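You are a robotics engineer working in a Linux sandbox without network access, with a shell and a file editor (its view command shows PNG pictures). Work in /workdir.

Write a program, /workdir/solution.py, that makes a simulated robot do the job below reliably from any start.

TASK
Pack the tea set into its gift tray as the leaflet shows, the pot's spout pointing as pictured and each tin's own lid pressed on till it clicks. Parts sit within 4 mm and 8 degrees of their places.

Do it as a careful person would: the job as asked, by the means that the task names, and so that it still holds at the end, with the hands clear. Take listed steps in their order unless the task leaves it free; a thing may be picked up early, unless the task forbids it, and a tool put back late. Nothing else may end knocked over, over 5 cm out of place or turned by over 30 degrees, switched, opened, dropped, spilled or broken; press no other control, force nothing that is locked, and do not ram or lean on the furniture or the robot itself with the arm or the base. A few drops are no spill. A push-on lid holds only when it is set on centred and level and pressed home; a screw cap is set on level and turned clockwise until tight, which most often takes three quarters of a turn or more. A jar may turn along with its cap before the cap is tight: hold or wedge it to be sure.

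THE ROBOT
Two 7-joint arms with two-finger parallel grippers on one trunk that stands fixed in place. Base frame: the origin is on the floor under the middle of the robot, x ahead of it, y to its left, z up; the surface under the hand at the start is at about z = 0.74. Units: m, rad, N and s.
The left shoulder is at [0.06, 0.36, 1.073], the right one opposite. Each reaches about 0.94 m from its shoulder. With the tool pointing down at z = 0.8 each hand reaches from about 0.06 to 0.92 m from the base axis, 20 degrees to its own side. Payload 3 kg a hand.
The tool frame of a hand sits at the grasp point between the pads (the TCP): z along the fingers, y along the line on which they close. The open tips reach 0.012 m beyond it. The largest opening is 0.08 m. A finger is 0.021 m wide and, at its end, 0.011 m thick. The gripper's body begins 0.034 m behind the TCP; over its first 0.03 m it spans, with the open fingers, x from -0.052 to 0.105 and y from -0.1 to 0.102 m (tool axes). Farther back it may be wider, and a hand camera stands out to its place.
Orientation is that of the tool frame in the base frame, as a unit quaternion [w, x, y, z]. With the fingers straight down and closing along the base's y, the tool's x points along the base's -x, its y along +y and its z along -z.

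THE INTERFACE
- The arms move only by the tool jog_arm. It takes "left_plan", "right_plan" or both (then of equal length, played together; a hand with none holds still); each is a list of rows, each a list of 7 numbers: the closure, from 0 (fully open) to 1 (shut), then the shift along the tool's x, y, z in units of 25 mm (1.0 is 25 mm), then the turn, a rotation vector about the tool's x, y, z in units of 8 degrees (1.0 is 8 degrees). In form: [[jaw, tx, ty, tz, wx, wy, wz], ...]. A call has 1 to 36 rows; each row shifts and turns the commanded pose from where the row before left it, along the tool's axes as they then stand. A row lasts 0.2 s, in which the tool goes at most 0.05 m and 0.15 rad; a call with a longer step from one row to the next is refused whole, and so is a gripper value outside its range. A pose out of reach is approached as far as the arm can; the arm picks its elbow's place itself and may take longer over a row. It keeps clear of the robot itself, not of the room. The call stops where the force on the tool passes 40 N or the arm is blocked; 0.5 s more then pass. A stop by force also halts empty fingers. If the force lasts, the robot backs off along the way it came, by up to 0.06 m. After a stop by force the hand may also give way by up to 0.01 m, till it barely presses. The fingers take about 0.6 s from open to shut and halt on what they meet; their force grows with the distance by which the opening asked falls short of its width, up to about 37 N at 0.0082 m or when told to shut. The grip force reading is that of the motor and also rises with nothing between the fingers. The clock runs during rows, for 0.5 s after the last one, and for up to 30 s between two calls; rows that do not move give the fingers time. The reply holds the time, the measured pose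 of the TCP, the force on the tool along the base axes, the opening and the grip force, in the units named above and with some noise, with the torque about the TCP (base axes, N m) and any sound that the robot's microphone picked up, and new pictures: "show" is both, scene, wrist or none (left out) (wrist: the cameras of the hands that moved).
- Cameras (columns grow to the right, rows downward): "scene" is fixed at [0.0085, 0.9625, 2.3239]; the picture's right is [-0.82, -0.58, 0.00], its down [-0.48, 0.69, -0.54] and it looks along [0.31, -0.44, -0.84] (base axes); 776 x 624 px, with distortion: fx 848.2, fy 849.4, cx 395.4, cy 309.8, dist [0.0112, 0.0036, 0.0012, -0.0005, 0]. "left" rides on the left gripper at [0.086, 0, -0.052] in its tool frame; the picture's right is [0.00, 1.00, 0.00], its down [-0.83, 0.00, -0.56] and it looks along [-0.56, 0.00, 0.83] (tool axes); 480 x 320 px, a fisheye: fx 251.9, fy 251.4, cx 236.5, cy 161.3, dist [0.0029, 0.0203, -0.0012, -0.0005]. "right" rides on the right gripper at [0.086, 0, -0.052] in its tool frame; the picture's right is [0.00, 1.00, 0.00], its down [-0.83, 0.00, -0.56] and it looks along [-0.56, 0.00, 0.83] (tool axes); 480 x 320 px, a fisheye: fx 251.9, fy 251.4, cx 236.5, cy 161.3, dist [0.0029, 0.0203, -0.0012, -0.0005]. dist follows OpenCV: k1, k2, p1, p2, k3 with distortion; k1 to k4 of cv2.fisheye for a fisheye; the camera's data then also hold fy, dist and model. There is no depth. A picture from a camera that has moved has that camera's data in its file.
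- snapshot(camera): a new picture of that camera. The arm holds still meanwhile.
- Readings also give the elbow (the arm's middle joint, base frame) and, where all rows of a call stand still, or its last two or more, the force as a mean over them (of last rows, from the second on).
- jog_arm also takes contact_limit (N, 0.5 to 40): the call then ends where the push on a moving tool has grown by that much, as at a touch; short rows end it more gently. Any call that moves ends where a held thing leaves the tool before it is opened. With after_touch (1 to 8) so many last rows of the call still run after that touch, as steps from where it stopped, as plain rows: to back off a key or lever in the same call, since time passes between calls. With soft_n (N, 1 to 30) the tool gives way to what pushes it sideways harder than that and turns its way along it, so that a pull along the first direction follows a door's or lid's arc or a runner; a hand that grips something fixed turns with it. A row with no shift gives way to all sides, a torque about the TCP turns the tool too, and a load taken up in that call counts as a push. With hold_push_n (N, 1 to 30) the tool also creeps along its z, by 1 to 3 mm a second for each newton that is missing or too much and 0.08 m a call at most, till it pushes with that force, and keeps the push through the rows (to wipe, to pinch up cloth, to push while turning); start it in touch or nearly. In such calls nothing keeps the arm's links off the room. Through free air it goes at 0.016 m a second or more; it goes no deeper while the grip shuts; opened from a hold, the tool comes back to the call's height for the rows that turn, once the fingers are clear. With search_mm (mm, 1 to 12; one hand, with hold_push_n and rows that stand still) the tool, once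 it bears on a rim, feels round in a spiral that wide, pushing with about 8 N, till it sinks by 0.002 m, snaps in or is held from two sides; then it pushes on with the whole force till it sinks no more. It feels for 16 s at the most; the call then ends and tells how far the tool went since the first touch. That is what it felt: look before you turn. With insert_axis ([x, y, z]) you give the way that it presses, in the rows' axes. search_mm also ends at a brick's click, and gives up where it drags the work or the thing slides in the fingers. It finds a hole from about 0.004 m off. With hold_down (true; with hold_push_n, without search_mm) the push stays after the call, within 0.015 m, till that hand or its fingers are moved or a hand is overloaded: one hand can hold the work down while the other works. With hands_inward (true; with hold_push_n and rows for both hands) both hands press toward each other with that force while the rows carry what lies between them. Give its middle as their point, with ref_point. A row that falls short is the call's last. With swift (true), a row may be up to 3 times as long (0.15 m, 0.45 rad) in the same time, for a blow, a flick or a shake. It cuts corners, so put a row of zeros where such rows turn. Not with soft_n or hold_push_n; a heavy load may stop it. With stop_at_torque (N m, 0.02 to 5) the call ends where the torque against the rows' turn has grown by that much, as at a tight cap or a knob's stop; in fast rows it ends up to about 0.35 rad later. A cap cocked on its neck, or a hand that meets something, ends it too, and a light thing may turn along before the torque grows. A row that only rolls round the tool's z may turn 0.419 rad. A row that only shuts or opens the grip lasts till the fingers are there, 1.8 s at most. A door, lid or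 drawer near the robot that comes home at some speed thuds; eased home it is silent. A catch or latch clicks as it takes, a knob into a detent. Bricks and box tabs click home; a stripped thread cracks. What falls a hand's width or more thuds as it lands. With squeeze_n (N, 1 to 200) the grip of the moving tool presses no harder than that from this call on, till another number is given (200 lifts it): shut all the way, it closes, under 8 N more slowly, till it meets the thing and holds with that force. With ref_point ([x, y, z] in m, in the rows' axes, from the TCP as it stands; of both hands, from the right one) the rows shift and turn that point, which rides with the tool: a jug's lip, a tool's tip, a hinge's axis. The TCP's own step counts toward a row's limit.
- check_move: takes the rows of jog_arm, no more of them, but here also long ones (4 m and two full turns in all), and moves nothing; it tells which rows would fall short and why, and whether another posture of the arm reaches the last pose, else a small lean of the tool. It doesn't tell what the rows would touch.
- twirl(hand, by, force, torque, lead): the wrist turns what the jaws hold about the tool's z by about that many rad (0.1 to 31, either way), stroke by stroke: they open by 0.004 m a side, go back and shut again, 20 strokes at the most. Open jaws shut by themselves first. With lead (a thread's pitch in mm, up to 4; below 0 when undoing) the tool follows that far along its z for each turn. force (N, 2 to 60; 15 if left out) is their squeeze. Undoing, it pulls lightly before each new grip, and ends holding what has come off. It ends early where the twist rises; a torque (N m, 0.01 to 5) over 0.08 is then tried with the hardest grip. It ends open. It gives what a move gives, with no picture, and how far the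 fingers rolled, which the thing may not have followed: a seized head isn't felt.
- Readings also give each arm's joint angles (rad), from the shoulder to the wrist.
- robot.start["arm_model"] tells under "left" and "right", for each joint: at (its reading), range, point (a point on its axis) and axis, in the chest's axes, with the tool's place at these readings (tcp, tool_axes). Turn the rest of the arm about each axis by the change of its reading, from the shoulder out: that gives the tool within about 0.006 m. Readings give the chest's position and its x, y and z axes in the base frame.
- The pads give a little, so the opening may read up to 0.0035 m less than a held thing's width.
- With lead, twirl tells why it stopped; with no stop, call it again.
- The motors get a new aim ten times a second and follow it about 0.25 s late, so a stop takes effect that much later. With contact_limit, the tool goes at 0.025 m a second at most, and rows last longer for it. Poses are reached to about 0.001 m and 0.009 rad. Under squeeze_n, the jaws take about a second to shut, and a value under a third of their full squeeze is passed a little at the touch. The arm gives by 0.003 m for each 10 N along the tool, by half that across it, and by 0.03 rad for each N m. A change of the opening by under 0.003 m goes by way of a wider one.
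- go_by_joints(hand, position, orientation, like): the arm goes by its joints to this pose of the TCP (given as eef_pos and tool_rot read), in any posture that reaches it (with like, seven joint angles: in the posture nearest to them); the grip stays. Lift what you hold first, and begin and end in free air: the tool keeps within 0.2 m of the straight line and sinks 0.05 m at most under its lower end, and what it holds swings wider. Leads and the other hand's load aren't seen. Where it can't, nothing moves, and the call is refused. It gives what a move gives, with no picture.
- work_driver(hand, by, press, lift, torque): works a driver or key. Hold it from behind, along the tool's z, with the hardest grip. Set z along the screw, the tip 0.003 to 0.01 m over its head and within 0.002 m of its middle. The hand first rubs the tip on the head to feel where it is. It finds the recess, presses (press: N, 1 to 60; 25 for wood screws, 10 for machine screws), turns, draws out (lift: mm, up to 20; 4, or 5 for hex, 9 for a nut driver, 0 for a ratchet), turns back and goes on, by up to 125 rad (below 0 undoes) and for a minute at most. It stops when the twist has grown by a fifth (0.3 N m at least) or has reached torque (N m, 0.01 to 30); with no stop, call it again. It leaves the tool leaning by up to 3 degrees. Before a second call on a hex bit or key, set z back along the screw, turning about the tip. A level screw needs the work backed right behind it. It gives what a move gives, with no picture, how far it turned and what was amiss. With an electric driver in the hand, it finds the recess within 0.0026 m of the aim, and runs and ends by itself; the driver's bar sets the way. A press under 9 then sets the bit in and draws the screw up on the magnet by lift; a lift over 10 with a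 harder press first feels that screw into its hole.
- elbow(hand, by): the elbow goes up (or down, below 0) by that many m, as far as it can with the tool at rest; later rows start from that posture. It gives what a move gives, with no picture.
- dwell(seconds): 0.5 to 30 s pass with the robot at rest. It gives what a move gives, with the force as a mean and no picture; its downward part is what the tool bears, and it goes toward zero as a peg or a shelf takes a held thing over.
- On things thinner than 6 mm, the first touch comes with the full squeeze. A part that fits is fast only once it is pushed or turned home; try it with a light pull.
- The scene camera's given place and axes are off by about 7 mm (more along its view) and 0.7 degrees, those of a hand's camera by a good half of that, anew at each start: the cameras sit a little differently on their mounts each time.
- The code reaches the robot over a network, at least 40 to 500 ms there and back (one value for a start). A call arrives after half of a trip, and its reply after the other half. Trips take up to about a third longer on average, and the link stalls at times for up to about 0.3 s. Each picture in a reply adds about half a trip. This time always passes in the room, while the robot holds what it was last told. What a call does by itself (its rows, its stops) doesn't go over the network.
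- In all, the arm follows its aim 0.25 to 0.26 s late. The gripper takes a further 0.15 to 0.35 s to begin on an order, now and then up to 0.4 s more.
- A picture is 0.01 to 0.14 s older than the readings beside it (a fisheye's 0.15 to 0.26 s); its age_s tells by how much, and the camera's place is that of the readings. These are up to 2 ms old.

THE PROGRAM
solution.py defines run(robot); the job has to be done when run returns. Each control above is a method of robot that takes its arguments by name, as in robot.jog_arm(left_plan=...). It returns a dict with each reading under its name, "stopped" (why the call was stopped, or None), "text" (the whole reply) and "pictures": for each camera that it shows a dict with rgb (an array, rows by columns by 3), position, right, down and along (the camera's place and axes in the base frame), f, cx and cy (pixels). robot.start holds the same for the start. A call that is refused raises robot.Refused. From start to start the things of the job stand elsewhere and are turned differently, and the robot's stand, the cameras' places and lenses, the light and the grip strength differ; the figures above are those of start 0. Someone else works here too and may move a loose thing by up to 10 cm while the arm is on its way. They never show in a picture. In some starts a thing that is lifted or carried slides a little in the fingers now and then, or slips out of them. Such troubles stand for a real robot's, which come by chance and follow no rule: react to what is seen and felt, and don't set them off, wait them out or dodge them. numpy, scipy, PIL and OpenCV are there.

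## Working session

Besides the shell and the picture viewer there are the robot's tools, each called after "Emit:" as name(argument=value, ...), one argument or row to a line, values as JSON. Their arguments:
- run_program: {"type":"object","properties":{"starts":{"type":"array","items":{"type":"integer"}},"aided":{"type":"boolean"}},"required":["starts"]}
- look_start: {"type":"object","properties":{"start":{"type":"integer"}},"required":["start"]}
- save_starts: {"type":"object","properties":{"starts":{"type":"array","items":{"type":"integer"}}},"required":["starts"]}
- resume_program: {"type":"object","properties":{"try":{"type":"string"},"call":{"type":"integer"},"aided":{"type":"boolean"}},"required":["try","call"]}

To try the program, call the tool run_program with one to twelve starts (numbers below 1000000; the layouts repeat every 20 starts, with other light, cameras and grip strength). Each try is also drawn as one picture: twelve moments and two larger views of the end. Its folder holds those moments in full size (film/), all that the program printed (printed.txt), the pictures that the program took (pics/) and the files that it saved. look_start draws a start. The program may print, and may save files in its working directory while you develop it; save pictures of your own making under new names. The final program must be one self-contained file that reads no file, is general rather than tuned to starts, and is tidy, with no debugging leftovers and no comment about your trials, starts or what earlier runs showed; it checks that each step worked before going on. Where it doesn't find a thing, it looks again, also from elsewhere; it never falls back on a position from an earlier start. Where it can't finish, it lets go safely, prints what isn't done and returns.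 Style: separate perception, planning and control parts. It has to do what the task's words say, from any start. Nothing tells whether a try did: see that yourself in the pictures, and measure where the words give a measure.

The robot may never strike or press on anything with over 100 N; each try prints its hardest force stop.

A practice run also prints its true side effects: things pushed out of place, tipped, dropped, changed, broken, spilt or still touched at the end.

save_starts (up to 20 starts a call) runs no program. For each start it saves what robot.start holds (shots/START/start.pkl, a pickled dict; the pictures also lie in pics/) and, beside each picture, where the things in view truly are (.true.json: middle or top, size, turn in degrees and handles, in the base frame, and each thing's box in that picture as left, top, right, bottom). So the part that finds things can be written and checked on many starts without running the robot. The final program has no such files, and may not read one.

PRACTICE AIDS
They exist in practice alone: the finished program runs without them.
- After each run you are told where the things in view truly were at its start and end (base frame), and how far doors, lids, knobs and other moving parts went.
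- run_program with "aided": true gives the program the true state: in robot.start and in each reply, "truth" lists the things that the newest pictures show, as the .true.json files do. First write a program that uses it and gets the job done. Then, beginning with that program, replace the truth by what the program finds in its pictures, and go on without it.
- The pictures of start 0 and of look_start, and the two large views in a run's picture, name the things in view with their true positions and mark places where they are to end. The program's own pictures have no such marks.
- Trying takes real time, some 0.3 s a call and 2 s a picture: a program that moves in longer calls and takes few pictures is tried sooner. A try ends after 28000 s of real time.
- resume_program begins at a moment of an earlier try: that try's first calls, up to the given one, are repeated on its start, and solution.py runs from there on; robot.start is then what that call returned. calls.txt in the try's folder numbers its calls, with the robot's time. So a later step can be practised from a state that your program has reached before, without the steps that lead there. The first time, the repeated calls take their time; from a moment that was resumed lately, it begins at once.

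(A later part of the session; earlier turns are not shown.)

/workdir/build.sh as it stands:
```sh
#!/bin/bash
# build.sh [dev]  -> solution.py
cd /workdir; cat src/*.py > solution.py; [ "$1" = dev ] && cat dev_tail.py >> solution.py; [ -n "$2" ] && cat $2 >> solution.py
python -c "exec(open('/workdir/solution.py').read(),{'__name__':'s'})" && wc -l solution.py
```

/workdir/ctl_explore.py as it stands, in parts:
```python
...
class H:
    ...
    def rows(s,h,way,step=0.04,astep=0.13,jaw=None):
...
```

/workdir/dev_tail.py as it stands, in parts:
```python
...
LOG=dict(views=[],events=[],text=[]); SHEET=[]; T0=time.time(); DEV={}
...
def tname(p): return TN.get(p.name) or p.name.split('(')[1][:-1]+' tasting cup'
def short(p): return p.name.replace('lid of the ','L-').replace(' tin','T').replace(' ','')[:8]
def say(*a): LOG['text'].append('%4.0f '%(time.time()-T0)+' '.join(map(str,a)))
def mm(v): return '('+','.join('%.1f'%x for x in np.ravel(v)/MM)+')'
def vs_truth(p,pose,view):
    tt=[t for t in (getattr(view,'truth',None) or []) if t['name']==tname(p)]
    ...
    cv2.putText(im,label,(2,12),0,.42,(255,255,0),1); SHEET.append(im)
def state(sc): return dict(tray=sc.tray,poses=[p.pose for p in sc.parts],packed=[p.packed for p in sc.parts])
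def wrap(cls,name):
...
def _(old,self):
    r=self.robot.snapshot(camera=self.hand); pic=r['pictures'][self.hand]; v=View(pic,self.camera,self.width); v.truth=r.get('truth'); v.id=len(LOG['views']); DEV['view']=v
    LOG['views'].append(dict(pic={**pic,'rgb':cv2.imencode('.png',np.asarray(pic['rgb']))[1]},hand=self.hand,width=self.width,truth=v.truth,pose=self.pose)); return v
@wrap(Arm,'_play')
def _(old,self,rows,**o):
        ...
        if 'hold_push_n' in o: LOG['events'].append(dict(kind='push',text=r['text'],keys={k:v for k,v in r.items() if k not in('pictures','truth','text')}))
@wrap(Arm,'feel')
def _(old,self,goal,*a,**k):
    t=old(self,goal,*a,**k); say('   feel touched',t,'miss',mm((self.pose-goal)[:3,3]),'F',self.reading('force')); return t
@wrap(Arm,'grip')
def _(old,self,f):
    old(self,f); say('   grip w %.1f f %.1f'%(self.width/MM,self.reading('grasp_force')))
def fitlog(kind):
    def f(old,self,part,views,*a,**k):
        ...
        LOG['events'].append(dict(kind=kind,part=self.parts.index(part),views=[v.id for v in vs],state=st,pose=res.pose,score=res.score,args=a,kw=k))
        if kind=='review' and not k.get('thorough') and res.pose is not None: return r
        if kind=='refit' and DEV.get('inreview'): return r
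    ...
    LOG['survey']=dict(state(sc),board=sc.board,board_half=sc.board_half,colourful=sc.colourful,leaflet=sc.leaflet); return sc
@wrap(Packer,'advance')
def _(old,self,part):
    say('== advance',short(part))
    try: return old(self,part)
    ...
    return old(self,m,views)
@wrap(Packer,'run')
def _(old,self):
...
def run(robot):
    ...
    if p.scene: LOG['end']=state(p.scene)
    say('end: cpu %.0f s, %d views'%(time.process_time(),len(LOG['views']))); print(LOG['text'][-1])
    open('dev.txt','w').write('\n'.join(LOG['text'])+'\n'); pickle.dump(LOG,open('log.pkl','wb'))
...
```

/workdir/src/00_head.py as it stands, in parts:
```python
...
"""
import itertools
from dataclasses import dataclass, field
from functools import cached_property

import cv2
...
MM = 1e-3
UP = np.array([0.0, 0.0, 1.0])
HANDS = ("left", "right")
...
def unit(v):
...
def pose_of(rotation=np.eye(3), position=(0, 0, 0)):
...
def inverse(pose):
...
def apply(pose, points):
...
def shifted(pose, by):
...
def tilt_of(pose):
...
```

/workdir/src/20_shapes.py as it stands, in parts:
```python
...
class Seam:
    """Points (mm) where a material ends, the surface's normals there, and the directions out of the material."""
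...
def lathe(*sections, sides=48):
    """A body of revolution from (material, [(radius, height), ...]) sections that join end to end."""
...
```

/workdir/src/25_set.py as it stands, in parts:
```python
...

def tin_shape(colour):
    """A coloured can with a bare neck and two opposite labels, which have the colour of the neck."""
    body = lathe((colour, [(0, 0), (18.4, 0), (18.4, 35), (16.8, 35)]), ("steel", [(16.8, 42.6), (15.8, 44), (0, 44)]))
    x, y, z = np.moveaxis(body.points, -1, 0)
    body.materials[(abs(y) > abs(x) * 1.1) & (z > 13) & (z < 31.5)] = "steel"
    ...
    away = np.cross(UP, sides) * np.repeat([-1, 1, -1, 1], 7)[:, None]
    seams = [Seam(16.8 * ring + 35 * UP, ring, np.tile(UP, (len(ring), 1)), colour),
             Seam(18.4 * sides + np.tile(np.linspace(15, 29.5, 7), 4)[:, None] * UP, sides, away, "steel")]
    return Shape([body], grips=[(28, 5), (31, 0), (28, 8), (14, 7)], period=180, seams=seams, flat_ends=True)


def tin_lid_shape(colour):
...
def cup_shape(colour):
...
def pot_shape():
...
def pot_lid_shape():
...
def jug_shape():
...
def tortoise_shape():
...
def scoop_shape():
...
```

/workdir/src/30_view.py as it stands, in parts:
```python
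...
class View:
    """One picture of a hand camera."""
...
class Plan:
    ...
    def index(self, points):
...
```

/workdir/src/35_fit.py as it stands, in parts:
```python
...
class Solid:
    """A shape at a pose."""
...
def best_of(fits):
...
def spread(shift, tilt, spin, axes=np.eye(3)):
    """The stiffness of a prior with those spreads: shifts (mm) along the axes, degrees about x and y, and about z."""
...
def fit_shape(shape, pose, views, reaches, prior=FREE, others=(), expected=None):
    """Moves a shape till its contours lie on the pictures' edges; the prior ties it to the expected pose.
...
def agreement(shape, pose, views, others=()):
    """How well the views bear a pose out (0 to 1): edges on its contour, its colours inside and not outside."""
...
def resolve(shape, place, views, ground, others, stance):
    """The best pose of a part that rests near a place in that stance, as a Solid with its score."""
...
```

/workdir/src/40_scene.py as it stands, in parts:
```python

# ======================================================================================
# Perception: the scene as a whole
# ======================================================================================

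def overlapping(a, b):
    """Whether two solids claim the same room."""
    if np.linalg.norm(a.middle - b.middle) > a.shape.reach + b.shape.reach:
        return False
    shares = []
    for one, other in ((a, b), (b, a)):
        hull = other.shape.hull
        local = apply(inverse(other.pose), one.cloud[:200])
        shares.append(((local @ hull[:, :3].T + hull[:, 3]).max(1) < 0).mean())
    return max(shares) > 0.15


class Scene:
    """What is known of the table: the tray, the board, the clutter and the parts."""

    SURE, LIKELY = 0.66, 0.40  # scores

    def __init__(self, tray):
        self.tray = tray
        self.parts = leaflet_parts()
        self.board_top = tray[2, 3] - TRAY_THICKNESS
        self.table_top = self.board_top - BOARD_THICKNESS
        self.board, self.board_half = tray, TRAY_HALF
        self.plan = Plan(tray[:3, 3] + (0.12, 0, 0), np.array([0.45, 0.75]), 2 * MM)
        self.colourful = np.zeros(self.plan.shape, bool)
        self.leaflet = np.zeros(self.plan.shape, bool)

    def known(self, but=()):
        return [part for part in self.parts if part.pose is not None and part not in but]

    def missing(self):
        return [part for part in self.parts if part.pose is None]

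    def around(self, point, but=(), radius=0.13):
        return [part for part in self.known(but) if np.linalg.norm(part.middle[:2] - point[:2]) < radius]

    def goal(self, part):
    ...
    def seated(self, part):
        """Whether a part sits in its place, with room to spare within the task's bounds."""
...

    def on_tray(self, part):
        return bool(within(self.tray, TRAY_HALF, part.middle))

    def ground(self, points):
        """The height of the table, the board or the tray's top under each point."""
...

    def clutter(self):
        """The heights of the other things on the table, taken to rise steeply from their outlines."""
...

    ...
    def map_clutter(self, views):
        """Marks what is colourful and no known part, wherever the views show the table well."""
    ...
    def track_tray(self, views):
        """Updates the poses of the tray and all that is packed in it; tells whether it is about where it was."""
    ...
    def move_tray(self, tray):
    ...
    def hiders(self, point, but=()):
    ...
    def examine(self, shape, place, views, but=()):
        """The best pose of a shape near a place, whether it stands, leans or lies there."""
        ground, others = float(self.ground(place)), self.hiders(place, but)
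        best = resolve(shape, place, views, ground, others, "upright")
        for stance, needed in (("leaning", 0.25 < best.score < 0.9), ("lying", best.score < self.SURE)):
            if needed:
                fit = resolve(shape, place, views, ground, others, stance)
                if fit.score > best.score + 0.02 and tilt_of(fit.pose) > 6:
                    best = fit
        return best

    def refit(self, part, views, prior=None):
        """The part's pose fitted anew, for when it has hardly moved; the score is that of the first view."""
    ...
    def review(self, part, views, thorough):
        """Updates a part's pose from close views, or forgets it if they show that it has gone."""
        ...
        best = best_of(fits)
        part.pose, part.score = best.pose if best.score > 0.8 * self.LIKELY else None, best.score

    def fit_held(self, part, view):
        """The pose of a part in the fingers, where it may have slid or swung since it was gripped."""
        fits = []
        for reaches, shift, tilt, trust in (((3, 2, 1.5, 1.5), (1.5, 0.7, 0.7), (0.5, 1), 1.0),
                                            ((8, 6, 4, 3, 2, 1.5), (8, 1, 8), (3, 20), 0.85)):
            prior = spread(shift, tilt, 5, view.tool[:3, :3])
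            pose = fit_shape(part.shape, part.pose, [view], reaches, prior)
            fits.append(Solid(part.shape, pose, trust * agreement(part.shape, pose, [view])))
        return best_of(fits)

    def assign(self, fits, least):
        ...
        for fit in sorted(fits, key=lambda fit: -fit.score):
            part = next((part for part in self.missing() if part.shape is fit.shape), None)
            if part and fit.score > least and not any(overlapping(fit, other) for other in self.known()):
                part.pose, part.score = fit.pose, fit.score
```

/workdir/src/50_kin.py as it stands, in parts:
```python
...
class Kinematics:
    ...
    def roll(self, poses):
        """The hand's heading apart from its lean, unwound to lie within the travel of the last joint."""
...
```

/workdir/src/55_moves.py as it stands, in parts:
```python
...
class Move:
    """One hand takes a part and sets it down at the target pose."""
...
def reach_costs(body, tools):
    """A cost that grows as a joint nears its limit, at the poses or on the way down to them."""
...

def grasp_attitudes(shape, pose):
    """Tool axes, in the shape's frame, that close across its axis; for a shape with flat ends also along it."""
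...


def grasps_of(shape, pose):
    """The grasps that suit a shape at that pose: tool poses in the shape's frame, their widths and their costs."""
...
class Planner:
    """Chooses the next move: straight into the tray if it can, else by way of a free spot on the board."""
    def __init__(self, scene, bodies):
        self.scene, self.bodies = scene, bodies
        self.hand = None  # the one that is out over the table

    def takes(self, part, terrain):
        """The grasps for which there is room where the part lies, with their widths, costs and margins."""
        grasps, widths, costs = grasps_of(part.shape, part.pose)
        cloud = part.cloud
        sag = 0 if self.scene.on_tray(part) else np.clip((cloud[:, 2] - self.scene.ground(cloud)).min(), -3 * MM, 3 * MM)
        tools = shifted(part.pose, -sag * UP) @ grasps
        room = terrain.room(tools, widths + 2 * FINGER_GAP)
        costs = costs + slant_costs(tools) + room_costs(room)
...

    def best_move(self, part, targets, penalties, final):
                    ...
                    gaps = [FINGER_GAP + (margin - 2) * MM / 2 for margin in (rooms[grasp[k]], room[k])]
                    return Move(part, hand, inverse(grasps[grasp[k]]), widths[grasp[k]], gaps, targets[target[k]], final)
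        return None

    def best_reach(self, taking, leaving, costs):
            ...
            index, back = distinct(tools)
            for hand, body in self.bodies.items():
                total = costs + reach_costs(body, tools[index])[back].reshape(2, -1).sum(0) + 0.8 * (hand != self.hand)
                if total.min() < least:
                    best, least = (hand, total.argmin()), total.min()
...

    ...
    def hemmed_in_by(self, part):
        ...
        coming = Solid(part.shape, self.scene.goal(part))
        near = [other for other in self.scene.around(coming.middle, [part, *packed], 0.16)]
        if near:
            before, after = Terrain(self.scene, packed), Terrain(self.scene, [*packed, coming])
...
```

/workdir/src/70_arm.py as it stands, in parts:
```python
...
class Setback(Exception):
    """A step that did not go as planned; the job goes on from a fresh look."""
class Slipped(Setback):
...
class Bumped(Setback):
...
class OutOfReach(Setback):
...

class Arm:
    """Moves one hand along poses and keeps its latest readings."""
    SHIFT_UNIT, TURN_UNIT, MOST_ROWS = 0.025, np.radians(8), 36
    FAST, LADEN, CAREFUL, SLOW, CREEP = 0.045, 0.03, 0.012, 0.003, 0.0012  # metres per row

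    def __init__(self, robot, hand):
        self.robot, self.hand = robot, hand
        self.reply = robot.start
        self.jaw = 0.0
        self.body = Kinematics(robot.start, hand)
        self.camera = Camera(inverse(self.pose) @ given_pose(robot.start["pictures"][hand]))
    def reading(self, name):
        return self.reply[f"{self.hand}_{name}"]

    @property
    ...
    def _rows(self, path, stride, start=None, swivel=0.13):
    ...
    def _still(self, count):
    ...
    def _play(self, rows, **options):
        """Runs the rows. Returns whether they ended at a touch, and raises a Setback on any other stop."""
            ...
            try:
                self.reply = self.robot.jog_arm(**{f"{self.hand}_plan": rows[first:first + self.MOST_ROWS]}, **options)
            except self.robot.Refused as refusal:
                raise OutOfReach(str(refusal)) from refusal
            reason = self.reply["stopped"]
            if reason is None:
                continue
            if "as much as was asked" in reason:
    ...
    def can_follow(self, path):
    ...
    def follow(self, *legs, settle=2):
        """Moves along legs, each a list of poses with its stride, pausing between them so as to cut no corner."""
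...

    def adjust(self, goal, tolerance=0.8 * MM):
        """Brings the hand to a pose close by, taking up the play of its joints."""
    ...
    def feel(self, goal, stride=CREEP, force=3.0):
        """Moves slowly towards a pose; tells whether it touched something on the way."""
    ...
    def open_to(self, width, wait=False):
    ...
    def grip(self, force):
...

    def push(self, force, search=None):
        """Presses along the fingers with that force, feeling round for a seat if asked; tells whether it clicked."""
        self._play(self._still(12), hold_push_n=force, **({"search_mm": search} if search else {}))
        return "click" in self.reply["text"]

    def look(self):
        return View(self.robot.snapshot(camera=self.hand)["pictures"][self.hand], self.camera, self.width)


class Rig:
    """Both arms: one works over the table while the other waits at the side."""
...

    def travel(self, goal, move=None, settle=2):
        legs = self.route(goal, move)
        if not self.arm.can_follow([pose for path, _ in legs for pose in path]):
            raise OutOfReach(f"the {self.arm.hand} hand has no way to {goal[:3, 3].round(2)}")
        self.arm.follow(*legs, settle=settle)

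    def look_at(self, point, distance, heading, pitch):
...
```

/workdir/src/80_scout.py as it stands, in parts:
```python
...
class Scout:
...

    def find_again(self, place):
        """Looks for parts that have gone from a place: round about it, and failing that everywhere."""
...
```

View /workdir/start0/pics/000_scene.png

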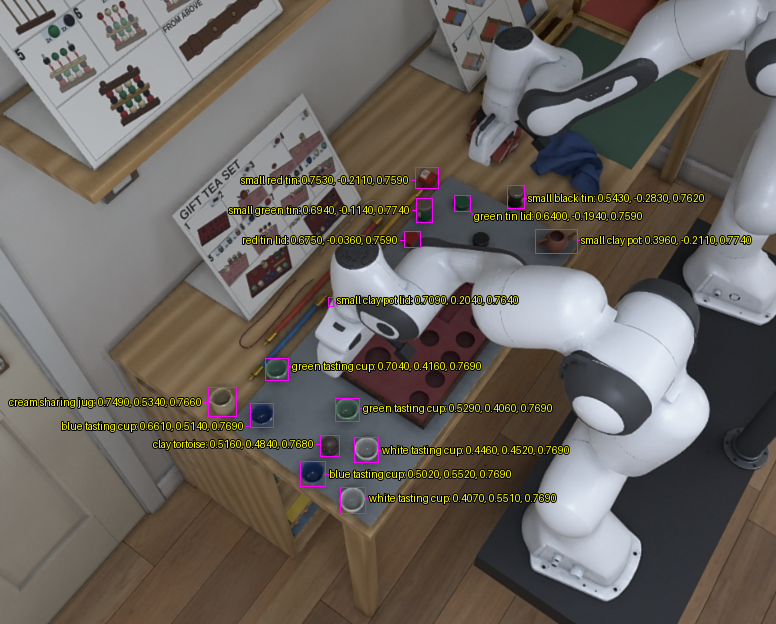

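```bash
cd /workdir && rm -rf src_bak2 && cp -r src src_bak2 && python - <<'EOF'
import re
def sub(path, old, new, count=1):
    s=open(path).read()
    assert old in s, (path, old)
    open(path,'w').write(s.replace(old,new,count))

# ---- shapes: closed tin
sub('src/25_set.py','''def tin_shape(colour):
    """A coloured can with a bare neck and two opposite labels, which have the colour of the neck."""
    body = lathe((colour, [(0, 0), (18.4, 0), (18.4, 35), (16.8, 35)]), ("steel", [(16.8, 42.6), (15.8, 44), (0, 44)]))
''','''def tin_shape(colour, closed=False):
    """A coloured can with a bare neck and two opposite labels, which have the colour of the neck."""
    neck = ("steel", [(16.8, 42.6), (15.8, 44), (0, 44)])
    lid = (colour, [(18.6, 47.7), (17.8, 48.5), (0, 48.5)])
    body = lathe((colour, [(0, 0), (18.4, 0), (18.4, 35), (18.6, 35.5) if closed else (16.8, 35)]),
                 lid if closed else neck)
''')
sub('src/25_set.py','''    seams = [Seam(16.8 * ring + 35 * UP, ring, np.tile(UP, (len(ring), 1)), colour),
             Seam(18.4 * sides + np.tile(np.linspace(15, 29.5, 7), 4)[:, None] * UP, sides, away, "steel")]
''','''    seams = [Seam(18.4 * sides + np.tile(np.linspace(15, 29.5, 7), 4)[:, None] * UP, sides, away, "steel")]
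    if not closed:
        seams.append(Seam(16.8 * ring + 35 * UP, ring, np.tile(UP, (len(ring), 1)), colour))
''')
s=open('src/25_set.py').read()
if not s.startswith('\n\n'): open('src/25_set.py','w').write('\n'+s)

open('src/37_leaflet.py','w').write('''

# ======================================================================================
# The job as the leaflet shows it
# ======================================================================================

@dataclass(eq=False)
class Part(Solid):
    name: str = ""
    seat: np.ndarray = None  # its pose when packed, in the frame of the tray or of its base
    base: Solid = None  # the part that it is the lid of
    joined: Shape = None  # for a lid that clicks on: the shape that it and its base then make together
    packed: bool = False

    @property
    def clicks(self):
        return self.joined is not None


def leaflet_parts():
    """The parts in the order of the leaflet's steps. Their shapes' axes are drawn parallel to the tray's."""
    def in_pocket(name, shape, pocket):
        x, y, _ = POCKETS[pocket]
        return Part(shape, name=name, seat=pose_of(position=(x * MM, y * MM, -POCKET_DEPTH)))

    def lid_of(base, shape, height, joined=None):
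        return Part(shape, name=f"lid of the {base.name}", seat=pose_of(position=height * MM * UP), base=base,
                    joined=joined)

    pot = in_pocket("pot", pot_shape(), "pot")
    colours = ("red", "green", "black")
    tins = [in_pocket(f"{colour} tin", tin_shape(colour), f"tin {i + 1}") for i, colour in enumerate(colours)]
    lids = [lid_of(tin, tin_lid_shape(colour), 35.5, tin_shape(colour, closed=True))
            for tin, colour in zip(tins, colours)]
    glazes = {"green": cup_shape("celadon"), "white": cup_shape("white"), "blue": cup_shape("blue")}
    cups = [in_pocket(f"cup {i + 1} ({glaze})", glazes[glaze], f"cup {i + 1}")
            for i, glaze in enumerate(("green", "white", "blue", "blue", "white", "green"))]
    scoop = Part(scoop_shape(), name="scoop", seat=pose_of(position=(SLOT[0] * MM, SLOT[1] * MM, -SLOT_DEPTH)))
    return [pot, lid_of(pot, pot_lid_shape(), 35.9), in_pocket("jug", jug_shape(), "jug"), *tins, *lids,
            scoop, in_pocket("tortoise", tortoise_shape(), "tortoise"), *cups]
''')

p='src/40_scene.py'
sub(p,'''    def on_tray(self, part):''','''    def join(self, lid):
        """From its click on, a lid and its base are one part."""
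        lid.base.shape, lid.packed = lid.joined, True
        self.parts.remove(lid)

    def unpack(self, part):
        for other in self.parts:
            other.packed &= part not in (other, other.base)

    def on_tray(self, part):''')
sub(p,'''    def clutter(self):''','''    def floors(self, place, but=()):
        """The heights at which a part may rest near a place: on the ground, in a pocket or on a packed part."""
        floors = [float(self.ground(place))]
        for other in self.parts:
            if other.base is None and np.linalg.norm(self.goal(other)[:2, 3] - place[:2]) < 0.018:
                taken = other.packed and other not in but
                floors.append(other.cloud[:, 2].max() - 7 * MM if taken else self.goal(other)[2, 3])
        return floors

    def clutter(self):''')
sub(p,'''        ground, others = float(self.ground(place)), self.hiders(place, but)
        best = resolve(shape, place, views, ground, others, "upright")
        for stance, needed in (("leaning", 0.25 < best.score < 0.9), ("lying", best.score < self.SURE)):
            if needed:
                fit = resolve(shape, place, views, ground, others, stance)
                if fit.score > best.score + 0.02 and tilt_of(fit.pose) > 6:
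                    best = fit
        return best
''','''        floors, others = self.floors(place, but), self.hiders(place, but)

        def in_stance(stance):
            return best_of([resolve(shape, place, views, floor, others, stance) for floor in floors])

        best = in_stance("upright")
        for stance, needed in (("leaning", 0.25 < best.score < 0.9), ("lying", best.score < self.SURE)):
            fit = in_stance(stance) if needed else best
            if fit.score > best.score + 0.02 and tilt_of(fit.pose) > 6:
                best = fit
        return best
''')
sub(p,'''        part.pose, part.score = best.pose if best.score > 0.8 * self.LIKELY else None, best.score
''','''        part.pose, part.score = best.pose if best.score > 0.8 * self.LIKELY else None, best.score
        if part.packed and (part.pose is None or not self.seated(part)):
            self.unpack(part)
''')
sub(p,'''        fits = []
        for reaches, shift, tilt, trust in (((3, 2, 1.5, 1.5), (1.5, 0.7, 0.7), (0.5, 1), 1.0),
                                            ((8, 6, 4, 3, 2, 1.5), (8, 1, 8), (3, 20), 0.85)):
            prior = spread(shift, tilt, 5, view.tool[:3, :3])
            pose = fit_shape(part.shape, part.pose, [view], reaches, prior)
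            fits.append(Solid(part.shape, pose, trust * agreement(part.shape, pose, [view])))
        return best_of(fits)
''','''        fits, others = [], self.around(part.middle, but=[part])
        for reaches, shift, tilt, trust in (((3, 2, 1.5, 1.5), (1.5, 0.7, 0.7), (0.5, 1), 1.0),
                                            ((8, 6, 4, 3, 2, 1.5), (8, 1, 8), (3, 20), 0.85)):
            prior = spread(shift, tilt, 0.7, view.tool[:3, :3])
            pose = fit_shape(part.shape, part.pose, [view], reaches, prior, others)
            fits.append(Solid(part.shape, pose, trust * agreement(part.shape, pose, [view], others)))
        return best_of(fits)
''')
sub(p,'''            part = next((part for part in self.missing() if part.shape is fit.shape), None)
            if part and fit.score > least and not any(overlapping(fit, other) for other in self.known()):
                part.pose, part.score = fit.pose, fit.score
''','''            twins = [part for part in self.missing() if part.shape is fit.shape]
            if twins and fit.score > least:
                part = min(twins, key=lambda part: np.linalg.norm(self.goal(part)[:3, 3] - fit.middle))
                apart = [other for other in self.known() if other is not part.base and other.base is not part]
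                if not any(overlapping(fit, other) for other in apart):
                    part.pose, part.score = fit.pose, fit.score
''')

p='src/55_moves.py'
sub(p,'''        self.hand = None  # the one that is out over the table
''','''        self.hand = None  # the one that is out over the table
        self.carried = None  # the move whose part is in that hand
        self.failed = {hand: [] for hand in bodies}  # tool poses of moves that came to nothing
''')
sub(p,'''        grasps, widths, costs = grasps_of(part.shape, part.pose)
        cloud = part.cloud
        sag = 0 if self.scene.on_tray(part) else np.clip((cloud[:, 2] - self.scene.ground(cloud)).min(), -3 * MM, 3 * MM)
        tools = shifted(part.pose, -sag * UP) @ grasps
''','''        if self.carried:
            return [np.array([value]) for value in (inverse(self.carried.held), self.carried.width, 0, 2)]
        grasps, widths, costs = grasps_of(part.shape, part.pose)
        sag = (part.cloud[:, 2] - self.scene.ground(part.cloud)).min()
        sag = 0 if self.scene.on_tray(part) else np.clip(sag, -3 * MM, 3 * MM)
        tools = shifted(part.pose, -sag * UP) @ grasps
''')
sub(p,'''                    return Move(part, hand, inverse(grasps[grasp[k]]), widths[grasp[k]], gaps, targets[target[k]], final)
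''','''                    held, width = inverse(grasps[grasp[k]]), widths[grasp[k]]
                    return Move(part, hand, held, width, gaps, targets[target[k]], final)
''')
sub(p,'''            for hand, body in self.bodies.items():
                total = costs + reach_costs(body, tools[index])[back].reshape(2, -1).sum(0) + 0.8 * (hand != self.hand)
''','''            for hand in [self.hand] if self.carried else HANDS:
                extra = reach_costs(self.bodies[hand], tools[index]) + repeat_costs(tools[index], self.failed[hand])
                total = costs + extra[back].reshape(2, -1).sum(0) + 0.8 * (hand != self.hand)
''')
sub(p,'''def grasp_attitudes(''','''def repeat_costs(tools, failed):
    """A cost for each likeness to a tool pose that has failed."""
    return sum(1.5 * np.exp(-((tools - pose)[:, :3] ** 2 @ (3, 3, 3, 1000)).sum(1)) for pose in failed)


def grasp_attitudes(''')
sub(p,'''        near = [other for other in self.scene.around(coming.middle, [part, *packed], 0.16)]
''','''        near = self.scene.around(coming.middle, [part, *packed], 0.16)
''')

p='src/70_arm.py'
sub(p,'''    FAST, LADEN, CAREFUL, SLOW, CREEP = 0.045, 0.03, 0.012, 0.003, 0.0012  # metres per row
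''','''    FAST, LADEN, CAREFUL, GUARDED, SLOW, CREEP = 0.045, 0.03, 0.012, 0.005, 0.003, 0.0012  # metres per row
''')
sub(p,'''        self.reply = robot.start
        self.jaw = 0.0
''','''        self.readings = dict(robot.start)
        self.heard = ""
        self.jaw = 0.0
''')
sub(p,'''        return self.reply[f"{self.hand}_{name}"]
''','''        return self.readings[f"{self.hand}_{name}"]

    def _call(self, control, **arguments):
        try:
            reply = control(**arguments)
        except self.robot.Refused as refusal:
            raise OutOfReach(str(refusal)) from refusal
        self.readings.update(reply)
        self.heard += str(reply.get("heard", ""))
        return reply
''')
sub(p,'''            try:
                self.reply = self.robot.jog_arm(**{f"{self.hand}_plan": rows[first:first + self.MOST_ROWS]}, **options)
            except self.robot.Refused as refusal:
                raise OutOfReach(str(refusal)) from refusal
            reason = self.reply["stopped"]
''','''            plan = {f"{self.hand}_plan": rows[first:first + self.MOST_ROWS]}
            reason = self._call(self.robot.jog_arm, **plan, **options)["stopped"]
''')
sub(p,'''    def push(self, force, search=None):
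        """Presses along the fingers with that force, feeling round for a seat if asked; tells whether it clicked."""
        self._play(self._still(12), hold_push_n=force, **({"search_mm": search} if search else {}))
        return "click" in self.reply["text"]

    def look(self):
        return View(self.robot.snapshot(camera=self.hand)["pictures"][self.hand], self.camera, self.width)
''','''    def push(self, force):
        """Presses along the fingers with that force."""
        self._play(self._still(10), hold_push_n=force)

    def rise(self, by, stride=CAREFUL):
        self.follow(([shifted(self.pose, by * UP)], stride))

    def elbow_sway(self):
        """How far the elbow stands beside the upright plane through the shoulder and the wrist."""
        wrist = apply(self.pose, np.array([0, 0, -0.21])) - self.body.shoulder
        return abs(unit(np.cross(UP, wrist)) @ (self.reading("elbow") - self.body.shoulder))

    def raise_elbow(self):
        self._call(self.robot.elbow, hand=self.hand, by=0.3)

    def look(self):
        reply = self._call(self.robot.snapshot, camera=self.hand)
        return View(reply["pictures"][self.hand], self.camera, self.width)
''')
sub(p,'''    def travel(self, goal, move=None, settle=2):
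        legs = self.route(goal, move)
        if not self.arm.can_follow([pose for path, _ in legs for pose in path]):
            raise OutOfReach(f"the {self.arm.hand} hand has no way to {goal[:3, 3].round(2)}")
        self.arm.follow(*legs, settle=settle)
''','''    def way_to(self, goal, move=None, via=()):
        """A route that the arm is known to be able to follow, after first passing through some poses."""
        arm = self.arm
        for last_try in (False, True):
            if last_try or arm.elbow_sway() > 0.1:
                arm.raise_elbow()
            legs = self.route(goal, move)
            if arm.can_follow([*via, *(pose for path, _ in legs for pose in path)]):
                return legs
        raise OutOfReach(f"the {arm.hand} hand has no way to {goal[:3, 3].round(2)}")

    def travel(self, goal, settle=2):
        self.arm.follow(*self.way_to(goal), settle=settle)

    def approach(self, goal, move=None):
        """Travels to a pose close above things, feeling its way on the last stretch down."""
        self.arm.follow(*self.way_to(goal, move)[:-1], settle=0)
        if self.arm.pose[2, 3] > goal[2, 3] + 3 * MM and self.arm.feel(goal, self.arm.GUARDED, force=5):
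            raise Bumped("the hand met something on its way down")
        self.arm.settle()
''')
sub(p,'''    def adjust(self, goal''','''    def settle(self):
        self._play(self._still(1))

    def adjust(self, goal''')
EOF
cat > src/85_job.py <<'EOF'


# ======================================================================================
# Control: the job
# ======================================================================================

class Packer:
    """Packs the parts one by one, checking each step and starting it afresh where it failed."""

    SQUEEZE, LID_SQUEEZE, LID_PUSHES = 15, 30, (10, 20)  # N
    SEEKING = MM * np.array([(0, 0, 0), (0, 0, 0), (1.2, 0, 0), (-0.6, 1, 0), (-0.6, -1, 0)])
    MOST_TRIES = 14

    def __init__(self, robot):
        self.rig = Rig(robot)
        self.scout = Scout(self.rig)
        self.scene = self.planner = None
        self.tries = Counter()
        self.carried = None  # the move whose part is in the hand
        self.upset = None  # a place around which things may have been knocked

    def run(self):
        self.scene = self.scout.survey()
        self.planner = Planner(self.scene, {hand: arm.body for hand, arm in self.rig.arms.items()})
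        for _ in range(3):
            while part := self.next_part():
                self.tries[part] += 1
                try:
                    self.step(part)
                except Setback as setback:
                    print(f"{part.name}: {setback}")
                    self.back_off(setback)
            self.scout.check_tray()
            if not self.next_part():
                break

    def next_part(self):
        return next((part for part in self.scene.parts if not part.packed and self.tries[part] < self.MOST_TRIES
                     and (part.base is None or part.base.packed)), None)

    def step(self, part):
        """Clears up after a setback if there was one, or else makes one move towards packing the part."""
        if self.carried:
            self.set_aside()
        elif self.upset is not None:
            place, self.upset = self.upset, None
            self.scout.look_around(place)
        elif part.pose is None:
            self.tries[part] += 4
            self.scout.search_table()
        else:
            self.advance(part)

    def plan(self, choose, part):
        self.planner.hand, self.planner.carried = self.rig.arm.hand, self.carried
        return choose(part)

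    def advance(self, part):
        """Looks closely at what is to be moved next for the sake of a part, and moves it."""
        move, looked_at = self.plan(self.planner.next_move, part), {}
        while (subject := move.part if move else part) not in looked_at:
            looked_at[subject] = self.scout.inspect(subject, move and move.hand)
            if subject is part and not part.clicks and self.scene.seated(part):
                part.packed = True
                return
            move = self.plan(self.planner.next_move, part)
        if move is None:
            self.tries[part] += 2
            raise Setback("no hand can take it")
        tools = [pose @ inverse(move.held) for pose in (move.part.pose, move.target)]
        try:
            self.take(move, looked_at[subject])
            self.deliver(move)
        except Setback as setback:
            self.planner.failed[move.hand] += [] if isinstance(setback, Slipped) else tools
            raise

    def take(self, move, views):
        """Hovers over the part, has a last look at it, goes down round it and grips it."""
        rig, part = self.rig, move.part
        arm, opening = rig.use(move.hand), move.width + 2 * move.gaps[0]
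        arm.open_to(opening)
        grasp = part.pose @ inverse(move.held)
        top = part.cloud[:, 2].max() + 0.02 - grasp[2, 3]
        lift = UP * max(top, 0.028, rig.terrain().rise([grasp], opening, margin=6, clearance=6 * MM)[0])
        rig.approach(shifted(grasp, lift))
        rig.way_to(move.target @ inverse(move.held), move, via=[grasp])
        fit = self.scene.refit(part, [arm.look(), *views])
        if fit.score < 0.3:
            raise Setback("it is no longer where it was")
        part.pose = fit.pose
        grasp = part.pose @ inverse(move.held)
        arm.adjust(shifted(grasp, lift), tolerance=1.5 * MM)
        if arm.feel(grasp, arm.SLOW):
            if arm.pose[2, 3] - grasp[2, 3] > 3 * MM:
                raise Bumped("the fingers met something on their way down")
            arm.rise(MM)
        tool = arm.pose
        arm.grip(self.LID_SQUEEZE if part.clicks else self.SQUEEZE)
        if not -5 * MM < arm.width - move.width < 3 * MM:
            arm.open_to(opening, wait=True)
            raise Bumped("the fingers did not close on it as they should")
        move.held = shifted(move.held, (inverse(tool) @ grasp)[:3, 3] * (1, 0, 1))
        self.carried, arm.heard = move, ""
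        self.scene.unpack(part)

    def hover(self, move, clearance):
        """The tool's pose over the target at which the hand and the part are that far above everything."""
        tool = move.target @ inverse(move.held)
        load = apply(move.held, move.part.shape.cloud[:300])
        return shifted(tool, UP * self.rig.terrain([move.part]).rise([tool], move.width, load, 6, clearance)[0])

    def holding(self):
        return self.rig.arm.width > 0.4 * self.carried.width

    def sight(self, move):
        """Measures, in one picture, how the part sits in the fingers and where its place is."""
        scene, part = self.scene, move.part
        view = self.rig.arm.look()
        if not self.holding():
            raise Slipped("it has left the fingers")
        part.pose = view.tool @ move.held
        fit = scene.fit_held(part, view)
        if fit.score > 0.2:
            part.pose, move.held = fit.pose, inverse(view.tool) @ fit.pose
        elif move.final:
            raise Setback("it cannot be made out in the fingers")
        if move.final:
            spin = inverse(scene.goal(part)) @ move.target
            if not scene.track_tray([view]):
                raise TrayMoved("the tray is not where it was")
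            if part.base:
                fit = scene.refit(part.base, [view], spread((2, 2, 0.3), 0.1, 0.7))
                if fit.score > 0.25:
                    part.base.pose = fit.pose
            move.target = scene.goal(part) @ spin

    def line_up(self, move):
        """Brings the part straight over its target, by sight."""
        arm = self.rig.arm
        for _ in range(3):
            self.sight(move)
            hover = self.hover(move, 12 * MM)
            miss = inverse(hover) @ arm.pose
            if np.linalg.norm((hover - arm.pose)[:2, 3]) < 4 * MM and tilt_of(miss) < 5:
                return
            arm.adjust(hover)

    def deliver(self, move):
        """Carries the part to its target, lowers it till it bears there, and lets go."""
        arm = self.rig.arm
        self.rig.approach(self.hover(move, 12 * MM), move)
        for offset in self.SEEKING:
            self.line_up(move)
            tool = move.target @ inverse(move.held)
            arm.adjust(shifted(self.hover(move, 4 * MM), offset))
            touched = arm.feel(shifted(tool, offset - 8 * MM * UP))
            if not self.holding():
                raise Slipped("it has left the fingers")
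            home = touched and arm.pose[2, 3] - tool[2, 3] < (4 if move.final else 7) * MM
            if home and (not (move.final and move.part.clicks) or self.press_home()):
                return self.let_go(move)
            arm.follow(([self.hover(move, 12 * MM)], arm.CAREFUL))
        raise Setback("it does not go down into its place")

    def press_home(self):
        """Pushes the lid in the hand down onto its tin; tells whether it clicked."""
        arm = self.rig.arm
        for force in self.LID_PUSHES:
            arm.push(force)
            if "snap" in arm.heard or "click" in arm.heard:
                return True
        return False

    def let_go(self, move):
        """Opens the fingers a little, draws them straight up and sees whether the part sits as it should."""
        scene, arm, part = self.scene, self.rig.arm, move.part
        part.pose = arm.pose @ move.held
        arm.open_to(move.width + 2 * move.gaps[1], wait=True)
        self.carried = None
        if move.final and part.clicks:
            scene.join(part)
            part = part.base
        arm.rise(0.045, arm.GUARDED)
        if move.final:
            view = arm.look()
            scene.track_tray([view])
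            fit = scene.refit(part, [view], spread((3, 3, 1), 1, 0.7))
            part.pose = fit.pose
            part.packed = fit.score > 0.3 and scene.seated(part)

    def back_off(self, setback):
        """Takes the hand up from where a step failed, and notes what has to be looked at again."""
        arm = self.rig.arm
        if self.carried and not self.holding():
            self.carried.part.pose, self.carried = None, None
        if isinstance(setback, (Slipped, Bumped)):
            self.upset = arm.pose[:3, 3]
        with suppress(Setback):
            if arm.pose[2, 3] < self.scene.board_top + 0.12:
                arm.rise(0.04)
            if isinstance(setback, TrayMoved):
                self.scout.follow_tray()

    def set_aside(self):
        """Stands the part in the hand on a free spot of the board."""
        part = self.carried.part
        part.pose = self.rig.arm.pose @ self.carried.held
        move = self.plan(self.planner.onto_board, part)
        if move is None:
            return self.lower_and_release()
        self.carried = move
        try:
            self.deliver(move)
        except Setback:
            self.planner.failed[move.hand].append(move.target @ inverse(move.held))
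            raise

    def lower_and_release(self):
        """The last resort: sets what the hand holds down right under it."""
        arm, move = self.rig.arm, self.carried
        arm.feel(shifted(arm.pose, UP * (self.scene.table_top - arm.pose[2, 3])), arm.SLOW)
        move.final, self.upset = False, arm.pose[:3, 3]
        self.let_go(move)

    def finish(self):
        """Empties the hands, takes them away and prints what is not done."""
        for release in (self.set_aside, self.lower_and_release):
            with suppress(Setback):
                if self.carried and self.holding():
                    release()
        for hand in list(self.rig.out):
            with suppress(Setback):
                self.rig.park(hand)
        undone = [part.name for part in (self.scene.parts if self.scene else leaflet_parts()) if not part.packed]
        print("Not packed: " + ", ".join(undone) if undone else "The tea set is packed.")


def run(robot):
    packer = Packer(robot)
    try:
        packer.run()
    except Setback as setback:
        print(f"Stopping: {setback}")
    finally:
        packer.finish()
EOF
python - <<'EOF'
def sub(path, old, new, count=1):
    s=open(path).read()
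    assert old in s, (path, old)
    open(path,'w').write(s.replace(old,new,count))
sub('/workdir/src/00_head.py','import itertools\n','import itertools\nfrom collections import Counter\nfrom contextlib import suppress\n')
sub('/workdir/src/70_arm.py','''class Arm:''','''class TrayMoved(Setback):
    pass


class Arm:''')
p='/workdir/src/80_scout.py'
s=open(p).read()
s=s[:s.index('    def find_again')]+'''    def look_around(self, place):
        """Checks on everything round about a place, and looks for what has gone: there, and then everywhere."""
        scene = self.scene
        views = self.scan(place, (0.12, 0.12), 0.22)
        if within(scene.tray, TRAY_HALF + 0.03, place) and not scene.track_tray(views):
            self.follow_tray()
        for part in scene.around(place):
            scene.review(part, views, thorough=False)
        self.find(views, place, 0.18)
        scene.map_clutter(views)
        self.search_table()

    def inspect(self, part, hand=None):
        """Measures a part from close by and checks on its neighbours; returns the views."""
        scene, place, known = self.scene, part.middle, len(self.scene.known())
        views = self.close_views(place, hand)
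        if not views:
            raise OutOfReach(f"no camera gets near the {part.name}")
        if scene.on_tray(part):
            scene.track_tray(views)
        for other in [part, *scene.around(place, but=[part], radius=0.11)]:
            if not other.packed or other is part:
                scene.review(other, views, thorough=other is part)
        if len(scene.known()) < known:
            self.look_around(place)
            raise Setback("things have been moved")
        scene.map_clutter(views)
        return views

    def follow_tray(self):
        """Finds the tray again after it was moved."""
        centre = self.scene.tray[:3, 3]
        tray, views = self.find_tray(centre + (0, y, 0) for y in (0.1, -0.1, 0.3, -0.3))
        self.scene.move_tray(tray)
        self.scene.track_tray(views)

    def check_tray(self):
        """Goes over the tray from close by, to see that all that was packed still sits in its place."""
        scene = self.scene
        views = [view for x in (-0.12, 0, 0.12) for view in self.close_views(apply(scene.tray, np.array([x, 0, 0.01])))]
        if views and not scene.track_tray(views):
            self.follow_tray()
        for part in scene.known():
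            if part.packed:
                scene.review(part, views, thorough=False)
'''
open(p,'w').write(s)

p='/workdir/dev_tail.py'
sub(p,'''    r=self.robot.snapshot(camera=self.hand); pic''','''    r=self._call(self.robot.snapshot,camera=self.hand); pic''')
s=open(p).read()
a=s.index("@wrap(Arm,'_play')"); b=s.index("@wrap(Arm,'feel')")
s=s[:a]+'''@wrap(Arm,'_call')
def _(old,self,control,**o):
    try: r=old(self,control,**o)
    except Setback as e: say('   REFUSED',e); raise
    o={k:v for k,v in o.items() if 'plan' not in k}
    if r.get('heard') or 'hold_push_n' in o or (r.get('stopped') and 'as much as' not in r['stopped']): say('   reply',o,r.get('stopped'),'heard',r.get('heard'),'F',self.reading('force'),'at',mm(self.pose[:3,3]),'w %.1f'%(self.width/MM))
    if r.get('truth'):
        for t in r['truth']:
            if 'cup' not in t['name']:
                c=DEV.setdefault('seen',{}).get(t['name']); DEV['seen'][t['name']]=np.array(t['centre']); m=DEV['packer'].carried or DEV.get('last'); DEV['last']=m
                if c is not None and np.linalg.norm(c-t['centre'])>.005 and not (m and tname(m.part)==t['name']): say('   TRUTH moved',t['name'],c,t['centre'])
    LOG.setdefault('joints',[]).append((time.time()-T0,r.get('clock'),self.hand,self.pose,self.reading('joint angles'),self.reading('elbow'),self.width))
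    return r
@wrap(Arm,'raise_elbow')
def _(old,self):
    a,j=self.elbow_sway(),self.reading('joint angles'); old(self); say('   elbow',self.hand,'%.2f>%.2f'%(a,self.elbow_sway()),np.round(j,1),np.round(self.reading('joint angles'),1))
@wrap(Arm,'can_follow')
def _(old,self,path):
    ok=old(self,path)
    if not ok:
        try: t=self.robot.check_move(**{f"{self.hand}_plan": self._rows(path,stride=1.0,swivel=1.0)+self._still(1)})['text']
        except Exception as e: t=repr(e)
        say('   CANNOT',self.hand,np.round(self.reading('joint angles'),1),'to',path[-1][:3,3].round(2),'roll %.0f'%self.body.roll(path[-1]),t.replace('\\n',' ')[:330])
    return ok
'''+s[b:]
s=s.replace("def state(sc): return dict(tray=sc.tray,poses=[p.pose for p in sc.parts],packed=[p.packed for p in sc.parts])","def state(sc): return dict(tray=sc.tray,names=[p.name for p in sc.parts],poses=[p.pose for p in sc.parts],packed=[p.packed for p in sc.parts])")
s=s.replace("t=old(self,goal,*a,**k); say('   feel touched',t,'miss',mm((self.pose-goal)[:3,3]),'F',self.reading('force')); return t","t=old(self,goal,*a,**k)\n    if t or a[:1]!=(self.GUARDED,): say('   feel touched',t,'miss',mm((self.pose-goal)[:3,3]),'F',self.reading('force'))\n    return t")
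s=s.replace("@wrap(Packer,'advance')","@wrap(Packer,'step')").replace("say('== advance',short(part))","say('== step',short(part),'set aside' if self.carried else 'look around' if self.upset is not None else 'search' if part.pose is None else '')")
s=s.replace("@wrap(Packer,'run')","""@wrap(Scout,'check_tray')
def _(old,self):
    say('== check'); old(self); say('  ',' '.join('%s %.2f%s'%(short(p),p.score,'' if p.packed else '!') for p in self.scene.parts))
@wrap(Packer,'run')""")
s=s.replace("if kind=='review' and not k.get('thorough') and res.pose is not None: return r","if kind=='review' and not k.get('thorough') and res.pose is not None and not part.packed: return r")
s=s.replace("    say('end: cpu","    DEV['fin']=time.time(); say('end: cpu")
open(p,'w').write(s)
EOF
./build.sh dev; python -m pyflakes solution.py 2>/dev/null | head
```

```text
2312 solution.py
```

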